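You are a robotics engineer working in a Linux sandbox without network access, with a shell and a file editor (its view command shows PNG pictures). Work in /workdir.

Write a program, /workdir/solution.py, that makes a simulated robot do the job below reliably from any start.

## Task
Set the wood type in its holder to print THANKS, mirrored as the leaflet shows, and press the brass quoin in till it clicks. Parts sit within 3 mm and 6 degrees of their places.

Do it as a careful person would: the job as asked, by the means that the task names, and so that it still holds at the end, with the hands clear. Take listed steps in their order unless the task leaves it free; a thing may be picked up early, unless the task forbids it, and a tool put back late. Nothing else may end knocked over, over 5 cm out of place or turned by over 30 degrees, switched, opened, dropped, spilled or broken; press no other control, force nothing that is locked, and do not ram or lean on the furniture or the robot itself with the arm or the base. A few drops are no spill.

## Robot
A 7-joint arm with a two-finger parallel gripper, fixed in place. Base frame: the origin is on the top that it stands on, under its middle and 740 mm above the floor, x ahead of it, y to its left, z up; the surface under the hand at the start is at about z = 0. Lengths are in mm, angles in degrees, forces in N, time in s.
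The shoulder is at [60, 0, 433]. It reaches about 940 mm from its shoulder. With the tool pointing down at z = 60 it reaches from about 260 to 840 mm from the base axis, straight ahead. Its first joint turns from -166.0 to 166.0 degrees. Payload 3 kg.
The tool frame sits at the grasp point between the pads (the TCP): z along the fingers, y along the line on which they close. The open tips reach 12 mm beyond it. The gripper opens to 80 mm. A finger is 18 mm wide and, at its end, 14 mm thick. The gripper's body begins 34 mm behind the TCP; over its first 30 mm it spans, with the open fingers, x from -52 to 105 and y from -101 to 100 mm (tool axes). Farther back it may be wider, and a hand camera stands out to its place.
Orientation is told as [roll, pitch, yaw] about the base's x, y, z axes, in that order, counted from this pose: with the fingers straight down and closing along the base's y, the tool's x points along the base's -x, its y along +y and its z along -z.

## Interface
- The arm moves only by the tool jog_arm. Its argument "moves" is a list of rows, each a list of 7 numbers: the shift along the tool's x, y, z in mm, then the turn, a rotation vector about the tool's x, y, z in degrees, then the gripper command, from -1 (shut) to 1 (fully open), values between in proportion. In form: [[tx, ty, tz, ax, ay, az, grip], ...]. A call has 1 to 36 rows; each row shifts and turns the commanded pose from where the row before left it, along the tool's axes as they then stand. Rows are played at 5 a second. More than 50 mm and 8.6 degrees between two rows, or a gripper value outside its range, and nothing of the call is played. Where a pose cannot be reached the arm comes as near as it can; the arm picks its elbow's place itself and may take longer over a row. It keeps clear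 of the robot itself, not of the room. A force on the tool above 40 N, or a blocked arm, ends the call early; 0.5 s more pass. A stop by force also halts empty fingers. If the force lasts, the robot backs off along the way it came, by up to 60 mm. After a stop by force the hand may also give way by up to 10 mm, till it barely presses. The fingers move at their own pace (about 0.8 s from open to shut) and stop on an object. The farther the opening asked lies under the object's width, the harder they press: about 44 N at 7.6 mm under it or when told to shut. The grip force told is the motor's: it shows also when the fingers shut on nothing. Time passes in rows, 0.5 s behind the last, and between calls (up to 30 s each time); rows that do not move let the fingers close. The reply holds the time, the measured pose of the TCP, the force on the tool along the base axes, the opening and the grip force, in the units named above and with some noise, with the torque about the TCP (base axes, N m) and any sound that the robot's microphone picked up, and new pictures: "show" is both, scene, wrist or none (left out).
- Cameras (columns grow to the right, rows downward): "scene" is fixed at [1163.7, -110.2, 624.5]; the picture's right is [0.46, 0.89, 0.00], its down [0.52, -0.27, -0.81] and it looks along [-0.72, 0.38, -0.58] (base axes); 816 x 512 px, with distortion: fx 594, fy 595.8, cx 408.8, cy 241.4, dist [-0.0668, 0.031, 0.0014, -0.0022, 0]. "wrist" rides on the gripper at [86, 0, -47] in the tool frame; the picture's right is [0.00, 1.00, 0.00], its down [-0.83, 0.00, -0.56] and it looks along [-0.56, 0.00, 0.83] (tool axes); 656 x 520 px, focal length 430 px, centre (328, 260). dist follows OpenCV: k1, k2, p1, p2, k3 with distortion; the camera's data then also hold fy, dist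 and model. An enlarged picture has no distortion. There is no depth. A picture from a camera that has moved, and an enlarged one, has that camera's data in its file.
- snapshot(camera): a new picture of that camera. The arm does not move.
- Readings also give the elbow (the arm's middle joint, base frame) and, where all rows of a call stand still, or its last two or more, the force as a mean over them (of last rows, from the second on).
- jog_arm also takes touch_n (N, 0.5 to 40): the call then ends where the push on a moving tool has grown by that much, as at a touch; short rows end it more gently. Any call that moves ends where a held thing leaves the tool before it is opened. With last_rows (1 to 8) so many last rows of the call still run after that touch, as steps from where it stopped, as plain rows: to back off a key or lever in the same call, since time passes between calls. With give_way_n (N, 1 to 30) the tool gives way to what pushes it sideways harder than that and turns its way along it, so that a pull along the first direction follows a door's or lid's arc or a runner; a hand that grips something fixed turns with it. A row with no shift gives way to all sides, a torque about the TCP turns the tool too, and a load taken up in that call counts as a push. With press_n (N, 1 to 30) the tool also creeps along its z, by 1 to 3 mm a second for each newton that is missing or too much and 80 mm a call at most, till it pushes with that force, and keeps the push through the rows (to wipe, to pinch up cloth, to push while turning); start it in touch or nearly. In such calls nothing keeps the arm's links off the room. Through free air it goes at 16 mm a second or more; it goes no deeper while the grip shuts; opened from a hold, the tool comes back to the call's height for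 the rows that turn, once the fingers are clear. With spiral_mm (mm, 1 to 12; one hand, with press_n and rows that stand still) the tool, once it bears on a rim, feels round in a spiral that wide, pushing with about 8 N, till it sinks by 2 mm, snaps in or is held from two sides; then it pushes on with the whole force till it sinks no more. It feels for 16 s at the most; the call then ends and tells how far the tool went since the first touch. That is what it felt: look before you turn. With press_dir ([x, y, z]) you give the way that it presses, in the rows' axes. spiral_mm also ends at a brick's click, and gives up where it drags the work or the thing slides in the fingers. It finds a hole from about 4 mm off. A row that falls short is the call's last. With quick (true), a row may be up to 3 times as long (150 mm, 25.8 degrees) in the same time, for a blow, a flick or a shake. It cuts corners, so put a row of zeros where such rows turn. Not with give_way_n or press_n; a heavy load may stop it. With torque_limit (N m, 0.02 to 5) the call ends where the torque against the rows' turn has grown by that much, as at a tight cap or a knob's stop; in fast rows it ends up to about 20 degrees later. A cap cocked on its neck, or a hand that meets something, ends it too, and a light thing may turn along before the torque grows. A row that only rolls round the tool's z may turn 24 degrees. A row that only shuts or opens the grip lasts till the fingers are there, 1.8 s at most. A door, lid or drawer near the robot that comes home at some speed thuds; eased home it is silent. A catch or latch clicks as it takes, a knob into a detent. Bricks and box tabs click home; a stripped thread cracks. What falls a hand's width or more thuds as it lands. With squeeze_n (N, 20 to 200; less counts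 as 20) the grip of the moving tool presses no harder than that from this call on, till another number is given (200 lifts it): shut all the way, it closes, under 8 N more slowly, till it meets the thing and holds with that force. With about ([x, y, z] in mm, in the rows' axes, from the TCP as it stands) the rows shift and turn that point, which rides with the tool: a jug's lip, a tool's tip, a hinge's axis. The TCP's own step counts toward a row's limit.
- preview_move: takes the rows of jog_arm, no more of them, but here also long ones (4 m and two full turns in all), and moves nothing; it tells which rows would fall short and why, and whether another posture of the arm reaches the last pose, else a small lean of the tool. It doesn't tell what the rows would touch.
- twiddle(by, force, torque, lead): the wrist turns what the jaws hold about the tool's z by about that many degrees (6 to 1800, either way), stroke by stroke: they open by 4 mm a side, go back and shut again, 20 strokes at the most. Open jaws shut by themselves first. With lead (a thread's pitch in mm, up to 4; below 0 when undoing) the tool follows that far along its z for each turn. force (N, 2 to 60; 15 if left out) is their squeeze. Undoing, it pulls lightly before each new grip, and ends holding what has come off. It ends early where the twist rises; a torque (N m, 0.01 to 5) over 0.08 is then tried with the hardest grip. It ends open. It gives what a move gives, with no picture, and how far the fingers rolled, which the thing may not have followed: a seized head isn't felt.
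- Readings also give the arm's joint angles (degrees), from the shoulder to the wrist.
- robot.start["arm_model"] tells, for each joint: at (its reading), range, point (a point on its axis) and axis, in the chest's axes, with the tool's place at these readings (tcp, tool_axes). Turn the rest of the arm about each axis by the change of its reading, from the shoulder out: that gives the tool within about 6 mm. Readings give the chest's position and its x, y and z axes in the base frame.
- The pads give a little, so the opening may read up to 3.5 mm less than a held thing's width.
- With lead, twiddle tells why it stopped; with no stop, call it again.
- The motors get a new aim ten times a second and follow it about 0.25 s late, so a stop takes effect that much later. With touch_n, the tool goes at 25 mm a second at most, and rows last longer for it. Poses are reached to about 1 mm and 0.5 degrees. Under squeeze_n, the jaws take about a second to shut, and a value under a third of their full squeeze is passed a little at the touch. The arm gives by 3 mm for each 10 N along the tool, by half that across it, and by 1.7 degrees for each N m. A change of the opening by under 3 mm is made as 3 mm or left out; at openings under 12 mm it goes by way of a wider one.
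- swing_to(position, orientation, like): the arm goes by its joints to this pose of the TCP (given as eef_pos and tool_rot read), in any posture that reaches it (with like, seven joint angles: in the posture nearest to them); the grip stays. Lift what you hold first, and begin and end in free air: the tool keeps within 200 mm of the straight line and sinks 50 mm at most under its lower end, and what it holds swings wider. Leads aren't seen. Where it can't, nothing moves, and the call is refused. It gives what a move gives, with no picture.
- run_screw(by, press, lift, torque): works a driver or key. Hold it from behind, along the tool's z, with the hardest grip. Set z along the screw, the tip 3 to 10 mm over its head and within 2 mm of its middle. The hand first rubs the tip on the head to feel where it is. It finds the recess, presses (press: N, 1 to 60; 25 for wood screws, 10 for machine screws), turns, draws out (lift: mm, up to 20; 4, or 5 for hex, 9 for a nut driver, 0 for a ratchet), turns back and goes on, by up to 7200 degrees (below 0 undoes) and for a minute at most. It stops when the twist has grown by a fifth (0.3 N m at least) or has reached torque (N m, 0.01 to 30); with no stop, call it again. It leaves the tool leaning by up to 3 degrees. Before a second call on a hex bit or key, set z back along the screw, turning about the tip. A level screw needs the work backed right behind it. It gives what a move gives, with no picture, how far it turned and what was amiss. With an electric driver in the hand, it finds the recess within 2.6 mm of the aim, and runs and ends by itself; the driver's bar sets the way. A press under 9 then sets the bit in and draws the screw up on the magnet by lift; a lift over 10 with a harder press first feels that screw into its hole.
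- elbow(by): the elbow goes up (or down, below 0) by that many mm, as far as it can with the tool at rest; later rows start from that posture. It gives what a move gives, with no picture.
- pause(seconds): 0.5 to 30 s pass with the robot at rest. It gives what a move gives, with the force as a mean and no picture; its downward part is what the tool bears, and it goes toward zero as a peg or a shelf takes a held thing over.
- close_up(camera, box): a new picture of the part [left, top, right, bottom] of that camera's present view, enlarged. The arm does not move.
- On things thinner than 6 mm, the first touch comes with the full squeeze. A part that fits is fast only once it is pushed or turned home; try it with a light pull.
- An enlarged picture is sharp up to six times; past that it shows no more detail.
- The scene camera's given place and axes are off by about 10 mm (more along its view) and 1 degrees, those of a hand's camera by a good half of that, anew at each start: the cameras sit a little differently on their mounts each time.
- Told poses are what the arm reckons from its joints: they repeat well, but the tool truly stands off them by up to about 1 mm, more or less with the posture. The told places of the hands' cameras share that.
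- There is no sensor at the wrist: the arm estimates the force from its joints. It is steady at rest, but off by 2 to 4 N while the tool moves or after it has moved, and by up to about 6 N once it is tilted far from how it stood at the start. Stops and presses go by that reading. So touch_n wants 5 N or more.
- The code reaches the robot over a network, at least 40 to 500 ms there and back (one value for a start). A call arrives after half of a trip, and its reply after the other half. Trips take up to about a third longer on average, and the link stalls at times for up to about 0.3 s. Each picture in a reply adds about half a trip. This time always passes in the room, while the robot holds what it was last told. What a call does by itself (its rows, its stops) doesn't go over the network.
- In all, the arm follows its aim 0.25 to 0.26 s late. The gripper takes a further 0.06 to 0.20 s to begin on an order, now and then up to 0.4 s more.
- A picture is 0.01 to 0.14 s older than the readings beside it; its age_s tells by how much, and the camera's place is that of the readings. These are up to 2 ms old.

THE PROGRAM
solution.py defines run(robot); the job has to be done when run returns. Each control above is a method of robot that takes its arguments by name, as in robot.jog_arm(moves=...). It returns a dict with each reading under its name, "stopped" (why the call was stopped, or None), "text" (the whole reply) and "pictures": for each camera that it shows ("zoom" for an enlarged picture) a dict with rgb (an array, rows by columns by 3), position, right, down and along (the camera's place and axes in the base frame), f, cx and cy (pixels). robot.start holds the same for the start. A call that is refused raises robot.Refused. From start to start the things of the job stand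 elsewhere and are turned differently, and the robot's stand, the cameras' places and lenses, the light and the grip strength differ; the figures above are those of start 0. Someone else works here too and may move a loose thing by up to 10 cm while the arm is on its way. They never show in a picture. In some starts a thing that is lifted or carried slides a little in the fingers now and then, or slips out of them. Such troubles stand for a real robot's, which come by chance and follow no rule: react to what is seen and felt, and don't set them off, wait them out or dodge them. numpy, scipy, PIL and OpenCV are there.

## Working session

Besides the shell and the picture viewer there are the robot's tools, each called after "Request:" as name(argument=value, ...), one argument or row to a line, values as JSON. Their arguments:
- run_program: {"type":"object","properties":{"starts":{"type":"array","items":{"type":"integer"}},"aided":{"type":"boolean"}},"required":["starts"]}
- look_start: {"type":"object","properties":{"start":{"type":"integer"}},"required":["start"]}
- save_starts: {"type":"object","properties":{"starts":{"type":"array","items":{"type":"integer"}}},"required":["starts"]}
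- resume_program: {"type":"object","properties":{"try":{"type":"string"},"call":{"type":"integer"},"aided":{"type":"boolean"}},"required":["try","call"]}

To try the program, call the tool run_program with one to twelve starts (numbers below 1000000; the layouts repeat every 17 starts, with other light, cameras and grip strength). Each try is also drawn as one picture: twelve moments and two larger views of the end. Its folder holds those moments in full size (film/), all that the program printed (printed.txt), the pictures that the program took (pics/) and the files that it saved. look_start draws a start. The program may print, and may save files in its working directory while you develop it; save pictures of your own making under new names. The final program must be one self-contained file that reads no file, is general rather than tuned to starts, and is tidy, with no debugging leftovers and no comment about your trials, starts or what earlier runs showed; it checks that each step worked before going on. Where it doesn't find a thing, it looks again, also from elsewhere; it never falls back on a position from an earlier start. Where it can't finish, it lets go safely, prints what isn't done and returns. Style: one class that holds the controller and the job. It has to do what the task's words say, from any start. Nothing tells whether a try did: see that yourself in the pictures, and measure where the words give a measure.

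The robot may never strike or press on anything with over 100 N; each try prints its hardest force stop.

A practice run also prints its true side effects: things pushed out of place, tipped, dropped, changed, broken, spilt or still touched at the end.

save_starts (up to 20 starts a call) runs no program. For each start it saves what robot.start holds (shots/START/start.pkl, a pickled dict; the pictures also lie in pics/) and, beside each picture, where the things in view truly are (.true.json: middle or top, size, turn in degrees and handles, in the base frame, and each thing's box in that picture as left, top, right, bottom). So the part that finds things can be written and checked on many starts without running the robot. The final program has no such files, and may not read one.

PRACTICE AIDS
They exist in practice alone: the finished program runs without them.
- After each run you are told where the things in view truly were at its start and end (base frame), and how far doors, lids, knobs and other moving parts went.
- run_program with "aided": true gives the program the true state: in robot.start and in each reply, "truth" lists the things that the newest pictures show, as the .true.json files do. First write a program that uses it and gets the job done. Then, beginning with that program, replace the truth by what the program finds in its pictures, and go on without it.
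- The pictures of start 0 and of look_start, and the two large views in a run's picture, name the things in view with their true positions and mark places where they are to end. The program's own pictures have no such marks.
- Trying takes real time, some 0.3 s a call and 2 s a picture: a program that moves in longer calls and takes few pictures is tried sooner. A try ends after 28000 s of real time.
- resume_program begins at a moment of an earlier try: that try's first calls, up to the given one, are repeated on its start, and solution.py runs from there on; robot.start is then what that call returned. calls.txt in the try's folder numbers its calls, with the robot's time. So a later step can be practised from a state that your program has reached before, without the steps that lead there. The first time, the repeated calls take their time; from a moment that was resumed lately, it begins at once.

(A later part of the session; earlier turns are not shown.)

```bash
cd /workdir; cat src/d_vision.py
```

```text
# ---------------------------------------------------------------- pictures
def make_view(picture, mount=np.eye(4)):
    """A pinhole view with brightness and warmth images; mount corrects the camera's told pose."""
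    rgb, f = picture["rgb"], picture["f"]
    lens = np.array([[f, 0, picture["cx"] - 0.5],
                     [0, picture.get("fy", f), picture["cy"] - 0.5], [0, 0, 1]])
    if picture.get("dist") is not None:
        rgb = cv2.undistort(rgb, lens, np.array(picture["dist"], float))
    axes = np.column_stack([picture["right"], picture["down"], picture["along"]])
    told = frame(*picture["position"])
    told[:3, :3] = Rotation.from_matrix(axes).as_matrix()
    soft = cv2.GaussianBlur(rgb.astype(np.float32), (0, 0), 0.7) + 12.0
    red, green, blue = np.log(soft).transpose(2, 0, 1)
    tones = np.dstack([np.log(soft.mean(axis=2)), red - blue, green - blue - 1.4 * (red - green)])
    return SimpleNamespace(rgb=soft, tones=tones, lens=lens, told=told, pose=told @ mount,
                           free=np.ones(rgb.shape[:2], np.uint8))


def project(view, points):
    rays = apply(inv(view.pose), points) @ view.lens.T
    return rays[..., :2] / np.maximum(rays[..., 2:], 1.0)


def covered(view, boxes, margin=3):
    """A copy of the view in which the given (pose, box) pairs are masked out."""
    free = view.free.copy()
    for pose, box in boxes:
        points = apply(pose, corners(np.linspace(*box, 8)))
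        points = points[apply(inv(view.pose), points)[:, 2] > 15]
        if len(points):
            hull = cv2.convexHull(project(view, points).round().astype(np.int32))
            cv2.fillConvexPoly(free, hull, 0)
            cv2.polylines(free, [hull], True, 0, 2 * margin)
    return SimpleNamespace(**{**vars(view), "free": free})


def is_free(view, pixels):
    height, width = view.free.shape
    u, v = np.clip(pixels, 0, (width - 1, height - 1)).astype(int).T
    return (view.free[v, u] > 0) & (u > 3) & (v > 3) & (u < width - 4) & (v < height - 4)


def top_down(view, centre, half, cell, z):
    """The tones and the mask of a level square, at 2 * half + 1 cells a side."""
    ticks = np.arange(-half, half + 1) * cell
    x, y = np.meshgrid(centre[0] + ticks, centre[1] + ticks)
    pixels = project(view, np.dstack([x, y, np.full_like(x, z)])).astype(np.float32)
    tones = cv2.remap(view.tones, pixels, None, cv2.INTER_LINEAR, borderMode=cv2.BORDER_REPLICATE)
    free = cv2.remap(view.free, pixels, None, cv2.INTER_NEAREST) > 0
    return tones, free


def bare_spots(view, centre, radius, room):
    """Points within radius of centre round which there is only plain ground for room mm."""
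    cell = 4
    half = (radius + room) // cell
    tones, free = top_down(view, centre, half, cell, 0.0)
    disc = cv2.getStructuringElement(cv2.MORPH_ELLIPSE, (2 * (room // cell) + 1,) * 2)
    warmth = cv2.GaussianBlur(tones[..., 1], (0, 0), 1.0)
    plain = cv2.morphologyEx(warmth, cv2.MORPH_GRADIENT, disc) < 0.25
    rows, columns = np.nonzero(plain & (cv2.erode(free.astype(np.uint8), disc) > 0))
    spots = []
    for offset in sorted((np.column_stack([columns, rows]) - half) * cell, key=norm):
        if norm(offset) < radius and all(norm(offset - spot) > 40 for spot in spots):
            spots.append(offset)
    return [np.r_[centre[:2] + spot, 0.0] for spot in spots]


def search(view, pattern, centre, radius, z=0.0, least=0.5):
    """Find a pattern on the level z within radius of centre; the hits come best first."""
    cell, size = pattern.cell, norm(pattern.points[:, :2], axis=1).max()
    inner = int(radius / cell) + 3
    half = inner + int(size / cell) + 5
    side, window = 2 * half + 1, (int(1.4 * size / cell),) * 2
    heights, level = np.unique(pattern.points[:, 2].round(1), return_inverse=True)
    maps = []
    for height in heights:
        tones, free = top_down(view, centre, half, cell, z + height)
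        seen = np.dstack([tones * pattern.gains, np.ones_like(free)]) * free[..., None]
        around = cv2.blur(seen, window)
        tones = np.where(free[..., None], seen, around / (around[..., 3:] + 1e-4))[..., :3]
        maps.append(np.dstack([cv2.GaussianBlur(tones, (0, 0), 1.0), free]))
    maps = np.array(maps, np.float32)
    flat = maps.reshape(-1, 4)
    marks = (pattern.tones * pattern.weights[..., None]).reshape(len(pattern.names), -1)

    def rate(cells, yaw):
        offsets = (apply(frame(yaw=yaw), pattern.points)[:, :2] / cell).round().astype(int)
        got = flat.take(cells[:, None] + (offsets @ (1, side) + level * side * side), axis=0)
        tones = np.ascontiguousarray(got[..., :3])
        means = got.transpose(0, 2, 1) @ pattern.weights.T
        spread = (np.einsum("mnc,mnc->mn", tones, tones) @ pattern.weights.T
                  - (means[:, :3] ** 2).sum(axis=1))
        spread = np.maximum(spread, 0.3 * pattern.spread)
        match = tones.reshape(len(cells), -1) @ marks.T / np.sqrt(spread * pattern.spread)
        return match * (means[:, 3] > 0.7)

    middle = maps[len(maps) // 2]
    lively = (cv2.blur(middle ** 2, window) - cv2.blur(middle, window) ** 2)[..., :3].sum(axis=2)
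    x, y = np.meshgrid(*[np.arange(-(inner // 3) * 3, inner + 1, 3)] * 2)
    cells = ((y + half) * side + x + half)[np.hypot(x, y) <= inner]
    cells = cells[lively.ravel()[cells] > 0.12 * pattern.spread.min()]
    if not len(cells):
        return []
    yaws = np.arange(0, 360, pattern.turn)
    scores = np.array([np.concatenate([rate(part, yaw) for part in
                                       np.array_split(cells, len(cells) // 1000 + 1)])
                       for yaw in yaws])
    best = scores.max(axis=(0, 2))
    spots = np.column_stack([cells % side, cells // side])
    near = (grid(2, 2, 1)[:, :2] @ (1, side)).astype(int)
    hits = []
    while best.max() > least - 0.15 and len(hits) < 30:
        spot = best.argmax()
        close = norm(spots - spots[spot], axis=1) * cell < 0.75 * size
        options = []
        for k, name in enumerate(pattern.names):
            local = scores[:, close, k]
            turn, at = np.unravel_index(local.argmax(), local.shape)
            for yaw in yaws[turn] + pattern.turn * np.linspace(-0.75, 0.75, 7):
                fine = rate(cells[close][at] + near, yaw)[:, k]
                options.append((fine.max(), name, cells[close][at] + near[fine.argmax()], yaw))
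        score, name, at, yaw = max(options)
        best[close] = 0
        scores[:, close] = 0
        hits.append(SimpleNamespace(name=name, score=score, pose=frame(
            centre[0] + (at % side - half) * cell, centre[1] + (at // side - half) * cell, z, yaw)))
    return sorted((hit for hit in hits if hit.score >= least), key=lambda hit: -hit.score)


def probe(view, shape, pose, reach):
    """Edge strength across each visible edge sample, and how the sample moves with the pose."""
    rays = apply(inv(pose), view.pose[:3, 3]) - shape.points
    keep = ((rays[:, None] * shape.fronts).sum(axis=2) >= 0).all(axis=1)
    for low, high in shape.solids:
        cuts = (np.array([low + 0.15, high - 0.15])[:, None] - shape.points) / (rays + 1e-9)
        enter, leave = cuts.min(axis=0).max(axis=1), cuts.max(axis=0).min(axis=1)
        keep &= (enter > leave) | (leave < 0.002)
    beside = shape.points + 0.6 * shape.out / norm(shape.out, axis=1, keepdims=True)
    for level in shape.ink_levels:
        passing = beside + rays * (level - beside[:, 2:]) / np.maximum(rays[:, 2:], 1e-3)
        column, row = ink_cells(passing[:, :2]).round().astype(int).T
        keep &= shape.ink[row, column] == 0
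    keep &= is_free(view, project(view, apply(pose, shape.points)))
    if keep.sum() < 12:
        return None
    points = shape.points[keep]
    pixels = project(view, apply(pose, points))

    def shift(step):
        return project(view, apply(pose, points + 0.1 * step[keep])) - pixels

    along = shift(shape.tangent)
    along /= norm(along, axis=1, keepdims=True) + 1e-9
    across = along[:, ::-1] * (1, -1)
    across *= np.where((across * shift(shape.out)).sum(axis=1, keepdims=True) < 0, -1, 1)
    offsets = np.arange(-reach - 0.5, reach + 0.75, 0.5)
    spots = pixels[:, None] + offsets[:, None] * across[:, None]

    def slopes(image):
        profile = np.mean([cv2.remap(image, np.float32(spots + k * along[:, None]), None,
                                     cv2.INTER_LINEAR, borderMode=cv2.BORDER_REPLICATE)
                           for k in (-1, 0, 1)], axis=0)
        return profile[:, 2:] - profile[:, :-2]

    slope, change = slopes(view.tones)[..., :2], shape.change[keep][:, None]
    strength = np.where(change.any(axis=2), (slope * change).sum(axis=2), norm(slope, axis=2))
    moves = np.stack([((project(view, apply(pose @ nudge(0.01 * unit), points)) - pixels)
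                       * across).sum(axis=1) * 100 for unit in np.eye(6)], axis=1)
    return SimpleNamespace(points=points, pixels=pixels, across=across, moves=moves, reach=reach,
                           strength=np.maximum(strength, 0), weight=shape.weight[keep],
                           steepness=norm(slopes(view.rgb), axis=2))


def sweep_edges(view, shape, pose, span):
    """The pose on a grid within span (shift and turn) whose edges lie best on the picture's."""
    seen = probe(view, shape, pose, 1)
    if seen is None:
        return pose
    travel = np.sqrt((seen.moves ** 2).mean(axis=0)) * span
    seen = probe(view, shape, pose, int(min(90, (abs(seen.moves) @ span).max() + 3)))
    step = 0.8
    while np.prod(2 * np.ceil(travel / step) + 1) > 25000:
        step *= 1.15
    axes = [np.linspace(-s, s, int(2 * np.ceil(t / step) + 1)) for s, t in zip(span, travel)]
    trials = np.stack(np.meshgrid(*axes), axis=-1).reshape(-1, 6)
    gain = np.tanh(seen.strength / 0.12).astype(np.float32)
    gain = cv2.GaussianBlur(gain, (0, 1), 1.2 * step) * np.sqrt(seen.weight)[:, None]
    scores = np.zeros(len(trials))
    for row, move in zip(gain, seen.moves):
        scores += row[np.clip(2 * (trials @ move + seen.reach) + 0.5, 0, len(row) - 1).astype(int)]
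    return pose @ nudge(trials[scores.argmax()])


def fit_edges(view, shape, guess, span, sigma):
    """Fit a shape's edges to the picture, from a guess that is off by up to span.

    sigma tells how far the guess is trusted. The result's support is the share of the
    visible edges that lie on edges of the picture.
    """
    span, sigma = np.array(span, float), np.array(sigma, float)
    pose = guess
    for part in (1.0, 0.25) if span.any() else ():
        pose = sweep_edges(view, shape, pose, span * part)
    for reach in (5, 4, 3, 3, 2, 2, 2):
        seen = probe(view, shape, pose, reach)
        if seen is None:
            return SimpleNamespace(pose=guess, support=0.0, count=0)
        left, mid, right = seen.steepness[:, :-2], seen.steepness[:, 1:-1], seen.steepness[:, 2:]
        offsets, strength = np.arange(mid.shape[1]) * 0.5 - reach + 0.5, seen.strength[:, 1:-1]
        merit = np.sqrt(strength) * np.exp(-(offsets / reach) ** 2) * (mid >= left) * (mid > right)
        at = np.arange(len(mid)), merit.argmax(axis=1)
        bend = np.minimum(left[at] - 2 * mid[at] + right[at], -1e-6)
        found = offsets[at[1]] + np.clip(0.25 * (left[at] - right[at]) / bend, -0.5, 0.5)
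        clear = np.clip((strength[at] - 0.012) / 0.04, 0, 1) * (merit[at] > 0)
        drift, step = between(guess, pose), np.zeros(6)
        for _ in range(5):
            miss = found - seen.moves @ step
            weight = seen.weight * clear / (1 + (miss / (0.25 * reach)) ** 2) ** 2
            normal = seen.moves.T @ (seen.moves * weight[:, None]) + np.diag(sigma ** -2)
            step = np.linalg.solve(normal, seen.moves.T @ (weight * found) - drift / sigma ** 2)
        pose = pose @ nudge(step)
    support = np.average((abs(miss) < 1.0) * clear, weights=seen.weight)
    return SimpleNamespace(pose=pose, support=support, count=len(found), view=view, weight=weight,
                           points=seen.points, across=seen.across,
                           pixels=seen.pixels + found[:, None] * seen.across)


def fit_level(view, name, guess, shift, turn):
    """Fit a part that lies flat on the face that the guess has down, within shift and turn."""
    up = upward(guess)
    slant = np.degrees(np.cross(guess[2, :3], up))
    return fit_edges(view, part_shape(name, up), guess @ BODY @ nudge([0, 0, 0, *-slant]) @ inv(BODY),
                     np.r_[np.full(3, shift), turn * np.abs(up)],
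                     np.r_[5 - 2 * np.abs(up), 0.3 + 8 * np.abs(up)])


def fit_part(view, name, guess, shift, turn):
    """The same for a part that may also lean on something."""
    best = fit_level(view, name, guess, shift, turn)
    if best.support < 0.7:
        up, top = upward(guess), frame(*(guess @ BODY)[:3, 3] + (0, 0, 10))
        pivots = [top @ frame(yaw=side) for side in range(0, 360, 45)]
        leanings = [lifted(pivot @ frame(pitch=lean) @ inv(pivot) @ best.pose, lean / 5)
                    for pivot in pivots for lean in (12, 26) if best.support > 0.1]
        fits = [fit_edges(view, part_shape(name, up), pose,
                          np.r_[np.full(3, shift), turn * np.abs(up)], (5, 5, 5, 8, 8, 8))
                for pose in [guess, *leanings]]
        leaning = max(fits, key=lambda fit: fit.support)
        if leaning.support > max(best.support + 0.1, 0.5):
            return leaning
    return best


def fit_lump(view, name, middle):
    """The best fits of a part that lies round a point on any of its faces."""
    fits = [fit_level(view, name, frame(*middle, yaw) @ turn @ inv(BODY), 8, 10)
            for turn in (frame(roll=180), frame(pitch=90), frame(roll=90))
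            for yaw in range(0, 180, 20)]
    best = []
    for fit in sorted(fits, key=lambda fit: -fit.support):
        if all(abs(fit.pose[:3, :3].T @ other.pose[:3, :3]).trace() < 2.97 for other in best):
            best.append(fit)
    return best[:4]


def fit_tipped(views, name, guesses):
    """Settle by views from two sides which guess is right, and where the part's face is.

    Gives the pose and its mean support.
    """
    options = []
    for guess in guesses:
        for first in views:
            body = fit_part(first, name, guess, 8, 6).pose @ BODY
            for turn in (frame(), frame(yaw=180), frame(pitch=180), frame(roll=180)):
                pose = body @ turn @ inv(BODY)
                fits = [fit_edges(view, part_shape(name, upward(pose)), pose, (1.5, 1.5, 1.5, 0, 0, 0),
                                  (0.5, 0.5, 0.5, 1, 1, 1)) for view in views]
                options.append((sum(fit.count * (fit.support - 0.4) for fit in fits),
                                np.mean([fit.support for fit in fits]), pose))
    for o in sorted(options, key=lambda option: -option[0])[:5]: dbg("    option", o[0], o[1], o[2] @ BODY, upward(o[2]), np.degrees(np.arccos(abs(o[2][2, :3]).max()))) #DBG
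    _, support, pose = max(options, key=lambda option: option[0])
    return pose, support


def solve_mount(fits):
    """The hand camera's offset from its told pose, from fits of one standing thing."""
    def misses(x):
        thing, out = frame(x[6], x[7], 0, x[8]), []
        for fit, play in zip(fits, x[9:].reshape(-1, 6)):
            view = SimpleNamespace(lens=fit.view.lens, pose=fit.view.told @ nudge(x[:6] + play))
            gap = project(view, apply(thing, fit.points)) - fit.pixels
            out += [(gap * fit.across).sum(axis=1) * np.sqrt(fit.weight), play / ARM_PLAY]
        return np.concatenate(out + [x[:6] / MOUNT_PLAY])

    last = fits[-1].pose
    start = np.r_[np.zeros(6), last[:2, 3], heading(last), np.zeros(6 * len(fits))]
    x = least_squares(misses, start).x
    strain = abs(x[9:].reshape(-1, 6) / ARM_PLAY).max()
    return nudge(x[:6]), frame(x[6], x[7], 0, x[8]), strain
```

```bash
cd /workdir; cat src/e_hand.py; cat build.py ed.py stress.py dbg.py
```

```text
# ---------------------------------------------------------------- the hand
def finger_boxes(opening):
    half = opening / 2
    return [np.sort([(-x, side * half, low), (x, side * (half + thick), high)], axis=0)
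            for side in (-1, 1) for x, thick, low, high in ((9, 14, -12, 8), (10.5, 27, 8, 34))]


def resting(name, pose):
    """How a part lies: the level frame under its middle, and its size along that frame's axes."""
    low, high = np.array(part_box(name))
    up = abs(pose[2, :3]).argmax()
    along = 0 if up == 1 else 1
    size = (high - low)[[3 - up - along, along, up]]
    yaw = np.degrees(np.arctan2(-pose[0, along], pose[1, along]))
    return frame(*apply(pose, (low + high) / 2) - (0, 0, size[2] / 2), yaw), tuple(size)


@functools.lru_cache
def make_grasps(size):
    """The ways to take a box of this size, plainest first, as poses of the hand in its frame.

    A square grasp holds the box flat by its ends, with the fingertips above the holder's rails.
    """
    grasps = []
    tips = max(size[2] - 12.5, min(TIP_HEIGHT, size[2] - 10))
    for side, pitch, twist, slide, play in itertools.product(
            (0, 180, 90, 270), (0, 8, -8, 15, -15, -20, 22, 30, 36, 42),
            (0, 10, -10, 20, -20, 28, -28), (0, -0.22, 0.22), (16, 8)):
        other, span = size[:2] if side % 180 == 0 else size[1::-1]
        lean, skew = np.radians([abs(pitch), abs(twist)])
        height = tips + 12 * np.cos(lean) + 9 * np.sin(lean)
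        grasps.append(SimpleNamespace(
            pose=frame(yaw=side) @ frame(slide * other, 0, height, twist, pitch), side=side,
            span=span, opening=min(80.0, span + play + other * np.sin(skew)),
            square=side % 180 == 0 and not twist,
            cost=max(pitch, -1.5 * pitch) + 2.5 * abs(twist) + 65 * abs(slide) + 2 * (16 - play)))
    return sorted(grasps, key=lambda grasp: grasp.cost)


def landings(name, in_hand):
    """Poses of the hand for letting go of a part over the origin, best first.

    A part that lies over is rolled a quarter turn towards upright; where the hand would then
    meet the ground first, the part falls the last bit.
    """
    part = apply(in_hand, corners(part_box(name)))
    body = np.concatenate([corners(box) for box in HAND_BOXES + finger_boxes(LENGTH)])
    options = []
    for pitch in range(-20, 77, 3):
        hand = frame(pitch=pitch)
        points = apply(hand, part)
        lowest = points[:, 2].min()
        fall = max(0.0, lowest + 8 - apply(hand, body)[:, 2].min())
        quarters, lean = divmod(tilt(hand @ in_hand), 90)
        options.append(SimpleNamespace(
            pose=frame(*-points.mean(axis=0)[:2], fall - lowest) @ hand, fall=fall,
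            cost=100 * quarters + lean ** 2 / (2 * WIDTH[name]) + fall))
    return sorted(options, key=lambda option: option.cost)


def blend(stops, step):
    """Poses through the stops (x, y, z, yaw, pitch, roll), each within one row of the last."""
    path = [frame(*stops[0])]
    for a, b in zip(stops, stops[1:]):
        count = int(np.ceil(max(norm((b - a)[:3]) / step, abs(b - a)[3:].sum() / 7.5, 1)))
        path += [frame(*(a + (b - a) * (i + 1) / count)) for i in range(count)]
    return path
import glob,sys,re
final='final' in sys.argv
extra=[a for a in sys.argv[1:] if a.endswith('.py')]
parts=[open(f).read().strip('\n') for f in ['src/_head.py']+sorted(glob.glob('src/[a-z]_*.py'))]
if not final: parts+=[open('dbg.py').read()]+[open(f).read() for f in extra]
s='\n\n\n'.join(parts)+'\n'
if final: s=''.join(l for l in s.splitlines(True) if '#DBG' not in l)
open('solution.py','w').write(s); compile(s,'solution.py','exec'); print(len(s.splitlines()),'lines')
def sub(f,a,b):
    s=open(f).read(); assert s.count(a)==1,(f,a,s.count(a)); open(f,'w').write(s.replace(a,b))
def cut(f,a,z,b):
    s=open(f).read(); assert s.count(a)==1,(f,a,s.count(a)); i=s.index(a); j=s.index(z,i); open(f,'w').write(s[:i]+b+s[j:])
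A,B,C,D,E,G=['src/'+n+'.py' for n in ('a_geo','b_const','c_shapes','d_vision','e_hand','g_job')]
import random
class Stress(TypeSetter):
    def deliver(self):
        name=self.held.name
        if not hasattr(self,'todo'):
            self.rnd=random.Random(int(abs(self.robot.start['eef_pos'][0])*10)); self.todo=self.rnd.sample(list(WORD),2)+[QUOIN]
        if name in self.todo and self.held.tries==2:
            self.todo.remove(name); r=self.rnd
            mode=r.choice(['tray','way','way','holder'])
            a=self.hand; puts=self.puts(name,self.held.pose,2.0)
            if puts:
                b=lifted(puts[0],HOVER+5); k={'tray':0,'way':r.uniform(.3,.85),'holder':1}[mode]
                for _ in range(8):
                    g=frame(*(a[:3,3]*(1-k)+b[:3,3]*k+(r.uniform(-12,12),r.uniform(-12,12),0)),heading(b if k>.5 else a)+r.uniform(-15,15),r.uniform(10,45),r.uniform(-8,8))
                    try: self.travel(g); break
                    except RuntimeError: pass
                dbg('STRESS drop',name,mode,self.stance(self.hand)); print('drop',name,mode)
                h,self.held=self.held,None; self.set_fingers(70); self.held=h; self.reply['grip_width']=0; self.check_hold()
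        super().deliver()
def run(robot):
    Stress(robot).run()
import pickle
_S={'n':0,'t':0,'im':None,'v':True}
def _f(a):
    if isinstance(a,np.ndarray) and a.shape==(4,4): return f"<{a[0,3]:.1f} {a[1,3]:.1f} {a[2,3]:.1f} y{heading(a):.1f}>"
    if isinstance(a,np.ndarray): return '['+' '.join(f'{v:.1f}' for v in a.ravel())+']'
    if isinstance(a,(float,np.floating)): return f'{a:.2f}'
    return str(a)
_log=open('log.txt','w')
def dbg(*a):
    _log.write(f"{_S['t']:.0f}s p{_S['n']} "+' '.join(_f(v) for v in a)+'\n'); _log.flush()
def trace(s,r):
    _S['t']=r['time_s']
    known={'stopped','time_s','eef_pos','tool_rot','wrist_force','wrist_torque','grip_width','grip_force','joint angles','elbow','chest position','chest axes','arm_model','text','pictures','truth','mean force','joints allow a turn about the tool\'s z of'}
    extra={k:v for k,v in r.items() if k not in known and not k.startswith('stop')}
    _log.write(f"      . {r['time_s']} {r['eef_pos']} {r['tool_rot']} F{r['wrist_force']} w{r['grip_width']} g{r['grip_force']} q{[round(v) for v in r['joint angles']]}\n")
    if r['stopped'] or extra: dbg('   !',(r['stopped'] or '').replace('the force on the tool changed by as much as was asked','touch').replace("; the commanded pose now lies on the row's line, as far along as the tool got",''),extra or '','F',r['wrist_force'],'w',r['grip_width'])
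def keep(s,view):
    _S['n']+=1
    _S['im']=cv2.resize(np.clip(view.rgb-12,0,255).astype(np.uint8),None,fx=2,fy=2,interpolation=cv2.INTER_CUBIC)
    pickle.dump(dict(told=view.told,mount=s.mount,holder=s.holder,row=dict(s.row),held=s.held and dict(vars(s.held)),loose=dict(s.loose),width=s.reply['grip_width'],leaflet=s.leaflet,bare=list(s.bare),trail=dict(s.trail)),open(f"v{_S['n']:03d}.pkl",'wb'))
def show(view,shape,pose):
    seen=probe(view,shape,pose,1)
    if seen is not None:
        for u in seen.pixels: cv2.circle(_S['im'],tuple((((u+.5)*2-.5)*16).astype(int)),18,(255,0,0),-1,cv2.LINE_AA,4)
    cv2.imwrite(f"o{_S['n']:03d}.jpg",_S['im'][...,::-1],[1,80])
```

```bash
cd /workdir; head -c 29000 src/g_job.py
```

```text
# ---------------------------------------------------------------- the controller and the job
class TypeSetter:
    """A step that does not work out raises RuntimeError; run then looks again and goes on."""

    def __init__(self, robot):
        self.robot = robot
        self.reply = self.hand = None
        self.clicked = self.surveyed = False
        self.read(robot.start)
        self.shoulder = np.add(robot.start["chest position"], robot.start["arm_model"]["point"][0])
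        self.opening = 80.0
        self.mount = np.eye(4)
        self.patterns = {"letter": letter_pattern(), QUOIN: quoin_pattern(), "lump": lump_pattern(),
                         "holder": holder_pattern(), "leaflet": leaflet_pattern()}
        self.holder = self.leaflet = None
        self.loose = {}     # the poses of the parts that lie about
        self.row = {}       # the places of the parts that are set
        self.held = None    # the part in the fingers: name, span, pose in the hand, tries left
        self.trail = {}     # where each part was last known to be
        self.bare = []      # spots on the table where a part can be put down
        self.shunned = collections.Counter()    # added cost of the grasps that have failed

    # ------------------------------------------------------------ what is within reach
    def stance(self, pose):
        """x, y, z, yaw, pitch and roll, with the yaw unwound to lie within the wrist's range."""
        roll, pitch, yaw = Rotation.from_matrix(pose[:3, :3]).as_euler("xyz", degrees=True)
        x, y = (pose[:3, 3] - self.shoulder)[:2]
        middle = np.degrees(np.arctan2(y, x)) + np.mean(WRIST_TURN)
        return np.r_[pose[:3, 3], middle + wrap(yaw - middle), pitch, roll]

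    def in_reach(self, hand, slack):
        x, y, z = (self.shoulder - apply(hand, (0, 0, FLANGE))) @ hand[:3, :3]
        stretch = np.hypot(np.hypot(x, y) - WRIST_OFFSET, z)
        middle = np.mean(WRIST_TURN)
        turn = middle + wrap(-np.degrees(np.arctan2(-y, -x)) - middle)
        return (STRETCH[0] - slack < stretch < STRETCH[1] + slack
                and WRIST_TURN[0] - slack < turn < WRIST_TURN[1] + slack)

    def tall_things(self):
        """The robot's stand and the leaflet as (pose, box, margin to keep)."""
        things = [(np.eye(4), PLATE, 3), (np.eye(4), FOOT, 8)]
        if self.leaflet is not None:
            things.append((self.leaflet @ frame(roll=LEAFLET_LEAN), LEAFLET_BOX, 12))
        return things

    def obstacles(self, skip=None, slack=0.0):
        things = self.tall_things()
        if self.holder is not None:
            things.append((self.holder, HOLDER_BOX, 0.5))
            things += [(self.place(name), part_box(name), 1.0) for name in self.row if name != skip]
        things += [(pose, part_box(name), 2.5) for name, pose in self.loose.items() if name != skip]
        return [solid(pose, box, max(margin - slack, 0)) for pose, box, margin in things]

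    def fits(self, hands, opening, skip=None, slack=0.0, ground=TRAY_RIM + 3):
        """Whether the hand can be at all these poses; slack eases the margins a little."""
        if not all(self.in_reach(hand, slack) for hand in hands):
            return False
        body = [solid(np.eye(4), box, 3.0) for box in HAND_BOXES]
        fingers = [solid(np.eye(4), box) for box in finger_boxes(opening)]
        hands = np.array(hands)
        solids = np.array(body + fingers)[None] @ hands[:, None, :3, :3].swapaxes(2, 3)
        solids[:, :, 0] += hands[:, None, :3, 3]
        heights = solids[:, :len(body), :, 2]
        return ((heights[..., 0] - abs(heights[..., 1:]).sum(axis=2)).min() > ground - slack
                and not collide(solids.reshape(-1, 4, 3), self.obstacles(skip, slack)))

    def routes(self, start, goal):
        """Clear paths between two poses in free air, shortest and lowest first."""
        a, b = self.stance(start), self.stance(goal)
        low = max(a[2], b[2])
        detours = [np.r_[centre[:2] + apply(frame(yaw=yaw), (out, 0, 0))[:2], z]
                   for centre in (a, (a + b) / 2, b) for z in {low, max(low, 170), max(low, 400)}
                   for out, yaw in [(0, 0), *itertools.product((70, 160), range(0, 360, 45))]]
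        detours.sort(key=lambda via: norm(via - a[:3]) + norm(via - b[:3]) + via[2])
        for stops in [[a, b]] + [[a, np.r_[via, a[3:]], np.r_[via, b[3:]], b] for via in detours]:
            if self.fits([frame(*stop) for stop in stops[1:]], self.opening, slack=4):
                path = blend(stops, 30 if self.held else 45)
                if self.fits(path[1:], self.opening, slack=4):
                    yield path

    def rows(self, path):
        tools = [pose @ TO_TOOL for pose in path]
        return [[*map(float, between(a, b)), float(self.opening / 40 - 1)]
                for a, b in zip(tools, tools[1:])]

    def previewed(self, *legs):
        """Whether the robot itself finds that it can follow these paths one after the other."""
        most = 32 // sum(len(leg) > 1 for leg in legs)
        path = [leg[i] for leg in legs
                for i in np.unique(np.linspace(0, len(leg) - 1, most).round().astype(int))]
        try:
            reply = self.listen(self.robot.preview_move(moves=self.rows(path)))
        except self.robot.Refused:
            return False
        if "would fall short" in reply: dbg("  preview:", reply["text"][:170]) #DBG
        return "would fall short" not in reply

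    def reachable(self, *poses):
        """Whether the arm can come down from above on each of these poses in turn."""
        legs, start = [], self.hand
        for pose in poses:
            legs += [next(self.routes(start, lifted(pose, HOVER)), None), [pose]]
            start = lifted(pose, HOVER)
        return all(legs) and self.previewed(*legs)

    # ------------------------------------------------------------ moving
    def listen(self, reply):
        for sound in re.findall("snap|click|pop", str(reply.get("heard"))):
            self.clicked = sound != "pop"
        return reply

    def read(self, reply):
        roll, pitch, yaw = reply["tool_rot"]
        self.reply, self.hand = self.listen(reply), frame(*reply["eef_pos"], yaw, pitch, roll)
        trace(self, reply) #DBG

    def play(self, path, **options):
        """Follow a path; tells whether a touch that was asked for has ended it."""
        rows = self.rows([*path, path[-1]])
        for first in range(0, len(rows), 36):
            self.read(self.robot.jog_arm(moves=rows[first:first + 36], **options))
            self.check_hold()
            if self.reply["stopped"]:
                if "touch_n" not in options:
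                    raise RuntimeError(f"the arm was stopped ({self.reply['stopped']})")
                return True
        return False

    def move(self, goal, step=20.0, **options):
        """Go straight to a pose nearby."""
        a, b = self.stance(self.hand), self.stance(goal)
        b[3] = a[3] + wrap(b[3] - a[3])
        return self.play(blend([a, b], step), **options)

    def travel(self, goal):
        """Go round the things to a pose in free air."""
        path = next(filter(self.previewed, itertools.islice(self.routes(self.hand, goal), 6)), None)
        if path is None:
            raise RuntimeError("there is no clear way for the arm")
        self.play(path)
        if norm(between(self.hand, goal)[:3]) > 2.0:
            self.move(goal)

    def set_fingers(self, opening):
        self.opening = opening
        self.play([self.hand] * 4)

    def check_hold(self):
        if self.held and self.reply["grip_width"] < self.held.span - 5:
            name, self.held = self.held.name, None
            self.trail[name] = self.hand[:3, 3] * (1, 1, 0)
            if name == QUOIN and norm((self.place(name) - self.hand)[:2, 3]) < 15:
                self.row[name] = PLACES[name]   # pressing it will tell whether it has fallen in
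            raise RuntimeError(f"the {name} is not in the fingers any more")

    # ------------------------------------------------------------ seeing
    def look(self):
        """A view from the hand camera at rest, with the fingers and the stand masked out."""
        self.read(self.robot.pause(seconds=0.5))
        self.check_hold()
        picture = self.listen(self.robot.snapshot(camera="wrist"))["pictures"]["wrist"]
        view = make_view(picture, self.mount)
        self.hand = view.told @ inv(CAMERA)
        keep(self, view) #DBG
        boxes = [(self.hand, box) for box in finger_boxes(self.reply["grip_width"])]
        margin = 60 if np.array_equal(self.mount, np.eye(4)) else 6
        return covered(view, boxes + [(np.eye(4), PLATE)], margin)

    def look_at(self, point, distance, pitch=25, turn=0):
        """View a point from a clear pose; turn is the hand's yaw from its present one."""
        x, y = (point - self.shoulder)[:2]
        outward = np.degrees(np.arctan2(y, x))
        wanted = heading(self.hand) + turn
        options = sorted(
            itertools.product((1, 1.3, 0.75, 1.8), {pitch, 34, 20, 5, -8, -20},
                              (wanted, *(outward + np.arange(-90, 200, 30)))),
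            key=lambda o: 80 * abs(o[0] - 1) + abs(o[1] - pitch) + abs(wrap(o[2] - wanted)) / 4)
        tries = 0
        for scale, lean, yaw in options:
            camera = frame(*point, yaw, lean) @ CAMERA
            camera[:3, 3] = point - scale * distance * camera[:3, 2]
            hand = camera @ inv(CAMERA)
            sight = solid(camera, [(-15, -15, 0), (15, 15, scale * distance - 60)])
            if (hand[2, 3] > 75 and self.fits([hand], self.opening)
                    and not collide([sight], [solid(*thing) for thing in self.tall_things()])):
                path = next(self.routes(self.hand, hand), None)
                if path and self.previewed(path):
                    self.play(path)
                    return self.look()
                tries += 1
                if tries > 12:
                    break
        raise RuntimeError("there is no clear place to look from")

    def outward(self, point):
        """The turn of the hand after which it faces away from the robot above a point."""
        x, y = (point - self.shoulder)[:2]
        return np.degrees(np.arctan2(y, x)) - heading(self.hand)

    def without_known(self, view):
        return covered(view, [(pose, box) for pose, box, _ in self.tall_things()])

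    def spot_leaflet(self, view, centre, radius):
        hits = search(view, self.patterns["leaflet"], centre, radius, 0.0, 0.65)
        if hits:
            self.leaflet = hits[0].pose
            dbg("leaflet", hits[0].score, self.leaflet @ frame(0, 95)) #DBG

    def spot_holder(self, view, centre, radius):
        hits = search(self.without_known(view), self.patterns["holder"], centre, radius, 0.0, 0.55)
        if hits:
            self.holder = hits[0].pose
            dbg("  holder", hits[0].score, self.holder) #DBG
        return bool(hits)

    def spot_parts(self, view, centre, radius):
        """Note the loose parts that the view shows face up within radius of centre."""
        view = covered(self.without_known(view),
                       [(self.place(name), part_box(name)) for name in self.row], 0)
        hits = (search(view, self.patterns["letter"], centre, radius, TRAY_FLOOR, 0.55)
                + search(covered(view, [(self.holder, BRASS_END)]), self.patterns[QUOIN],
                         centre, radius, TRAY_FLOOR, 0.55))
        found = {}
        for hit in hits:
            if hit.name not in self.row and hit.score + 1 > found.get(hit.name, (0,))[0]:
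                fit = fit_part(view, hit.name, hit.pose, 5, 4)
                dbg("  part", hit.name, hit.score, fit.support, fit.pose, tilt(fit.pose)) #DBG
                if hit.score + fit.support > found.get(hit.name, (1.25,))[0]:
                    found[hit.name] = hit.score + fit.support, fit.pose
        self.loose.update({name: pose for name, (_, pose) in found.items()})

    def survey(self):
        """Find the things from above, and calibrate the hand camera on the holder."""
        self.move(frame(*self.hand[:2, 3], 400, heading(self.hand)), 45)
        self.holder = None
        view = make_view(self.robot.snapshot(camera="scene")["pictures"]["scene"])
        centre = (500, 0)
        for azimuth in (30, -30, 0, 70, -70, None):
            self.spot_leaflet(view, centre, 750)
            self.spot_holder(view, centre, 650)
            if azimuth is None or self.holder is not None and self.leaflet is not None:
                break
            centre = self.shoulder * (1, 1, 0) + apply(frame(yaw=azimuth), (520, 0, 0))
            view = self.look_at(centre, 600, 20, self.outward(centre))
        if self.holder is None:
            raise RuntimeError("the holder is nowhere to be seen")
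        centre = self.holder[:3, 3]
        view = self.look_at(centre, 560, 25, self.outward(centre))
        if not self.spot_holder(view, centre, 150):
            raise RuntimeError("the holder is not where it was")
        self.calibrate(view)
        view = self.look_at(centre, 560, 25, self.outward(centre))
        if self.leaflet is not None:
            self.spot_leaflet(view, self.leaflet[:3, 3], 120)
        self.bare = bare_spots(self.without_known(view), centre, 200, ROOM)
        self.spot_parts(view, centre, 450)
        self.surveyed = True
        points = [pose[:3, 3] for pose in self.loose.values()]
        while points:
            middle = np.mean([point for point in points if norm(point - points[0]) < 170], axis=0)
            self.spot_parts(self.look_at(middle, 330, 30), middle, 190)
            points = [point for point in points[1:] if norm(point - middle) > 130]

    def calibrate(self, view):
        """Find how the camera sits on the hand, from views of the holder from several sides."""
        shape, fits = holder_shape({}), []
        centre = apply(self.holder, (0, 0, FLOOR))
        for stop in (None, (230, 34, 0), (260, 10, -80), (240, 0, 0), (260, 10, 90)):
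            if stop:
                view = self.look_at(centre, *stop[:2], self.outward(centre) + stop[2])
            fits.append(fit_edges(view, shape, self.holder, (14, 14, 12, 0, 0, 2),
                                  (8, 8, 8, 1, 1, 2)))
            if fits[-1].support < 0.45:
                raise RuntimeError("the holder is not where it was")
            mount, holder, strain = solve_mount(fits)
            dbg("cal", fits[-1].support, strain, between(np.eye(4), mount), holder) #DBG
            if strain > 3.5:
                raise RuntimeError("the views of the holder do not agree")
            self.mount, self.holder = mount, holder

    def spot_tipped(self, name, view, centre, radius):
        """Look for a part that has fallen and may lie on any face."""
        known = [(self.place(other), part_box(other)) for other in self.row]
        known += [(pose, part_box(other)) for other, pose in self.loose.items()]
        known += [(self.holder, BRASS_END)] * (name != QUOIN)
        lumps = search(covered(self.without_known(view), known, 1),
                       self.patterns[QUOIN if name == QUOIN else "lump"], centre, radius, 3.0, 0.4)
        rough = [(lump.score, fit_lump(view, name, apply(lump.pose, (0, 0, 14))))
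                 for lump in lumps[:4]]
        dbg("  lumps", *[f"{l.score:.2f} {l.pose[:2, 3].round()} {f[1][0].support:.2f};" for l, f in zip(lumps, rough)]) #DBG
        for score, fits in sorted(rough, key=lambda lump: -lump[0] - lump[1][0].support)[:2]:
            if score + fits[0].support < 1.0:
                break
            middle = (fits[0].pose @ BODY)[:3, 3]
            views = [self.look_at(middle, 190, 5, turn) for turn in (0, 150)]
            self.spot_parts(views[0], middle, 60)
            if name == QUOIN:
                self.loose.pop(name, None)
            pose, support = fit_tipped(views, name, [fit.pose for fit in fits])
            for view in views[1:]: show(view, part_shape(name, upward(pose)), pose) #DBG
            if support > 0.5 and all(norm((pose @ BODY - other @ BODY)[:3, 3]) > 12
                                     for other in self.loose.values()):
                self.loose[name] = pose
            if name in self.loose:
                return

    def find_part(self, name):
        """Look for a part: where it was last, then all round the holder."""
        around = [apply(self.holder @ frame(yaw=yaw), (230, 0, 0)) for yaw in range(0, 360, 60)]
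        stops = [(self.trail[name], 280, 170)] if name in self.trail else []
        stops += [(self.holder[:3, 3], 560, 450)] + [(point, 380, 250) for point in around]
        for point, distance, radius in stops:
            with contextlib.suppress(RuntimeError):
                view = self.look_at(point, distance, 30)
                self.spot_parts(view, point, radius)
                # The quoin looks much the same on any face.
                if name in self.trail and (name == QUOIN or name not in self.loose):
                    self.loose.pop(name, None)
                    self.spot_tipped(name, view, point, radius)
            if name in self.loose:
                return
        raise RuntimeError(f"the {name} is nowhere to be seen")

    def fit_holder(self, view, span, sigma):
        """Measure the holder near where it is thought to be; tells whether it is there."""
        shape = holder_shape(self.row)
        fit = fit_edges(view, shape, self.holder, span, sigma)
        dbg("  holder fit", fit.support, fit.count, between(self.holder, fit.pose)) #DBG
        show(view, shape, fit.pose) #DBG
        if fit.support > 0.5:
            self.holder = frame(*fit.pose[:3, 3], heading(fit.pose))
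        return fit.support > 0.5

    def fit_held(self, view):
        """Measure how the part sits in the fingers; gives the view without it."""
        name, guess = self.held.name, self.hand @ self.held.pose
        fit, slid = (fit_edges(view, part_shape(name), guess, span, (3, 0.7, 3, 0.01, 4, 0.01))
                     for span in (np.zeros(6), (8, 0, 9, 0, 14, 0)))
        dbg("  held fit", fit.support, slid.support, fit.count, between(guess, fit.pose), between(guess, slid.pose)) #DBG
        if slid.support > fit.support + 0.12:
            fit = slid
        show(view, part_shape(name), fit.pose) #DBG
        if fit.support < 0.42:
            self.held.tries = 0
            raise RuntimeError(f"the {name} does not sit right in the fingers")
        change = between(guess, fit.pose)
        has_slid = norm(change[:3]) > 2.2 or abs(change[4]) > 4.0
        self.held.pose = self.held.pose @ nudge(change * (1 if has_slid else (0, 1, 0, 0, 0, 0)))
        return covered(view, [(fit.pose, part_box(name))], 6)

    def view_holder(self, turn):
        """A close view down on the holder, which is measured in it; it may have been moved."""
        for distance in (230, 400, 230, 560, 230):
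            centre = apply(self.holder, (0, 0, FLOOR))
            view = self.look_at(centre, distance, 34, turn)
            if (self.spot_holder(view, centre, 0.5 * distance)
                    and self.fit_holder(view, (6, 6, 0, 0, 0, 3), (4, 4, 0.7, 0.1, 0.1, 2))
                    and distance == 230 and norm(self.holder[:2, 3] - centre[:2]) < 20):
                return view
        raise RuntimeError("the holder cannot be made out")

    def inspect(self):
        """Note which letters stand in their places; one that seems amiss gets a second look.

        A letter may stand a little short, since the next one will push it home.
        """
        self.opening = 80.0
        standing = {}
        for turn in (0, 90):
            view = self.view_holder(turn)
            for name in WORD:
                place, face = self.holder @ frame(PLACES[name], 0, FLOOR), make_shape([], {name: 0})
                fit = fit_edges(view, face, place @ frame(-2), (5, 0, 0, 0, 0, 0), (4, 1, 4, 2, 2, 2))
                off = between(place, fit.pose)
                if fit.support > 0.4: dbg("  row", name, fit.support, off) #DBG
                if (fit.support > 0.7 and (-2.2 if name == WORD[-1] else -7) < off[0] < 2.5
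                        and (abs(off[1:]) < (1.5, 4.5, 4, 4, 3)).all()):
                    show(view, face, fit.pose) #DBG
                    standing[name] = PLACES[name] + off[0]
                    self.trail[name] = place[:3, 3]
                    self.loose.pop(name, None)
            if set(self.row) <= {*standing, QUOIN}:
                break
        self.row = {**standing, **{name: at for name, at in self.row.items() if name == QUOIN}}

    # ------------------------------------------------------------ planning
    def place(self, name):
        return self.holder @ frame(self.row.get(name, PLACES[name]), 0, FLOOR)

    def puts(self, name, in_hand, slack=0.0):
        """The poses of the hand that set a part, held in this way, in its place."""
        poses = [self.place(name) @ frame(yaw=yaw) @ inv(in_hand)
                 for yaw in ((0, 180) if name in TWO_WAY else (0,))]
        return [put for put in poses
                if self.fits([put, lifted(put, HOVER + 10)], LENGTH + 10, name, slack)
                and self.fits([put], LENGTH, name, slack)]

    def can_take(self, name, base, grasp, slack=0.0):
        pick = base @ grasp.pose
        return self.fits([pick, lifted(pick, HOVER)], grasp.opening, name, slack)

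    def picks(self, name, slack):
        """Grasps for a loose part, best first, with the hand's poses for taking and setting it.

        The second pose is missing where the part has to be put down and taken afresh.
        """
        part = self.loose[name]
        base, size = resting(name, part)
        options = []
        for grasp in make_grasps(size):
            if len(options) > 60 and grasp.cost > min(option[0] for option in options) + 30:
                break
            if self.can_take(name, base, grasp, slack):
                pick, cost = base @ grasp.pose, grasp.cost + self.shunned[name, grasp.side]
                if grasp.square and tilt(part) < 6:
                    options += [(cost + abs(self.stance(put) - self.stance(pick))[3] / 100, grasp,
                                 [pick, put]) for put in self.puts(name, inv(grasp.pose))]
                rolling = 4 * landings(name, inv(pick) @ part)[0].cost if tilt(part) > 45 else 0
                options.append((cost + 60 + rolling, grasp, [pick]))
        return [option[1:] for option in sorted(options, key=lambda option: option[0])]

    def plan(self, name):
        """The best grasp for a loose part that the arm can reach."""
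        for slack in (0, 3):
            for grasp, poses in self.picks(name, slack)[:40]:
                if self.reachable(*poses):
                    dbg("plan", name, slack, grasp.cost, len(poses), self.stance(grasp.pose)[:5], "pick", self.stance(poses[0])[:4], "put", self.stance(poses[-1])[:4]) #DBG
                    return grasp
        raise RuntimeError(f"the fingers cannot get at the {name}")

    def stopovers(self):
        """Bare spots and poses for letting go of the held part, easiest to go on from first."""
        name, obstacles = self.held.name, self.obstacles()
        onward = list(itertools.islice(
            (grasp for grasp in make_grasps(resting(name, np.eye(4))[1])
             if grasp.square and self.puts(name, inv(grasp.pose))), 12))
        spots = [spot for spot in self.bare
                 if not collide([solid(frame(*spot), [(-40, -40, 0), (40, 40, 20)])], obstacles)]
        options = []
        for landing, spot, yaw in itertools.product(landings(name, self.held.pose)[:3:2], spots,
                                                    range(0, 360, 30)):
            put = frame(*spot, yaw) @ landing.pose
            if self.fits([put, lifted(put, HOVER)], self.held.span + 16, ground=2):
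                base = frame(*spot, heading(resting(name, put @ self.held.pose)[0]))
                then = next((g.cost for g in onward if self.can_take(name, base, g)), 200)
                way = abs(self.stance(put) - self.stance(self.hand))
                options.append((landing.cost + then + norm(way[:2]) / 20 + way[3] / 20,
                                spot, put, landing.fall))
        return [option[1:] for option in sorted(options, key=lambda option: option[0])]

    # ------------------------------------------------------------ the job
    def take(self, name):
        """Pick up a loose part, after a last look at it from just above."""
        grasp = self.plan(name)
        self.opening = grasp.opening
        self.travel(lifted(resting(name, self.loose[name])[0] @ grasp.pose, HOVER))
        guess = self.loose.pop(name)
        self.trail[name] = guess[:3, 3] * (1, 1, 0)
        self.shunned[name, grasp.side] += 15
        view = self.look()
        fit = fit_part(view, name, guess, 7, 8)
        dbg("  hover fit", fit.support, fit.count, between(guess, fit.pose), fit.pose, tilt(fit.pose)) #DBG
        show(view, part_shape(name), fit.pose) #DBG
        base = resting(name, fit.pose)[0]
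        if fit.support < 0.5 or upward(fit.pose) != upward(guess):
            raise RuntimeError(f"the {name} is not where it was")
        if not self.can_take(name, base, grasp, 4.0):
            self.loose[name] = fit.pose
            raise RuntimeError(f"there is no room for the fingers at the {name}")
        pick = base @ grasp.pose
        self.move(lifted(pick, 20))
        if self.move(pick, 6, touch_n=8) and self.hand[2, 3] > pick[2, 3] + 2.5:
            self.shunned.update({(name, grasp.side): 60, (name, (grasp.side + 180) % 360): 60})
            raise RuntimeError(f"the fingers met something beside the {name}")
        dbg("  at pick", between(pick, self.hand)) #DBG
        self.set_fingers(grasp.span - 9)
        flat = tilt(fit.pose) < 6
        square = grasp.square and flat and self.reply["grip_width"] < grasp.span + 1.5
        self.held = SimpleNamespace(name=name, span=grasp.span, tries=2 if square else 0,
                                    pose=inv(grasp.pose) if flat else inv(self.hand) @ fit.pose)
        self.check_hold()
        self.shunned[name, grasp.side] -= 15
        self.move(lifted(self.hand, HOVER))

    def let_go(self):
        held, self.held = self.held, None
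        self.trail[held.name] = (self.hand @ held.pose)[:3, 3] * (1, 1, 0)
        self.set_fingers(min(max(held.span, self.reply["grip_width"]) + 10, 80.0))
        self.move(lifted(self.hand, 20), 10)
        self.move(lifted(self.hand, HOVER - 10))

    def set_down(self):
        """Put the held part on the table, to take it afresh."""
        for spot, put, fall in self.stopovers()[:40]:
            if self.reachable(put):
                dbg("set down", self.held.name, self.stance(put), fall) #DBG
                self.travel(lifted(put, HOVER))
                self.move(lifted(put, 18))
                touched = self.move(lifted(put, -2 if fall else -10), 3, touch_n=6)
                if self.hand[2, 3] < put[2, 3] + 13 and (touched or fall):
                    return self.let_go()
                self.bare = [other for other in self.bare if other is not spot]
                raise RuntimeError("the table is not bare where it seemed to be")
        raise RuntimeError(f"there is no spot to put the {self.held.name} down")

    def insert(self, put):
        """Line the held part up with the channel, lower it in and slide it up to the row."""
        name = self.held.name
        yaw = heading(inv(self.holder) @ put @ self.held.pose)
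        turned = frame(yaw=180 * (abs(yaw) > 90))
        gap = 3.5 + max([0, *(PLACES[other] - at for other, at in self.row.items())])
        if name == QUOIN or any(PLACES[other] < PLACES[name] for other in self.row):
            gap = 0.0

        def aim(gap, height):
            return self.place(name) @ frame(-gap, 0, height) @ turned @ inv(self.held.pose)

        def offset():
            return between(self.place(name), self.hand @ self.held.pose @ turned)

        self.travel(aim(gap, HOVER + 5))
        view = self.fit_held(self.look())
        if not self.fit_holder(view, (0, 2, 0, 0, 0, 0.6), (0.7, 2, 0.5, 0.1, 0.1, 0.7)):
            raise RuntimeError("the holder is not where it was")
        # A part that has slid up is let go a little above the floor, with the tips on the rails.
        rest = next((z for z in (0, 2, 4) if self.fits([aim(0, z)], LENGTH + 10, name, 4)), None)
        if rest is None:
            self.held.tries = 0
            raise RuntimeError(f"the {name} has slid too far in the fingers")
        self.move(aim(gap, 28))
        for _ in range(4):
            self.move(aim(max(gap, 1.0), 13), 5, touch_n=8)
            dbg("  off", offset()) #DBG
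            if (abs(offset()[[1, 5]]) < (0.5, 0.4)).all():
                break
        for force, depth in ((7, 5.5 if name == QUOIN else 3.0 + rest), (14, 6.5)):
            self.move(aim(gap, -3), 3
```

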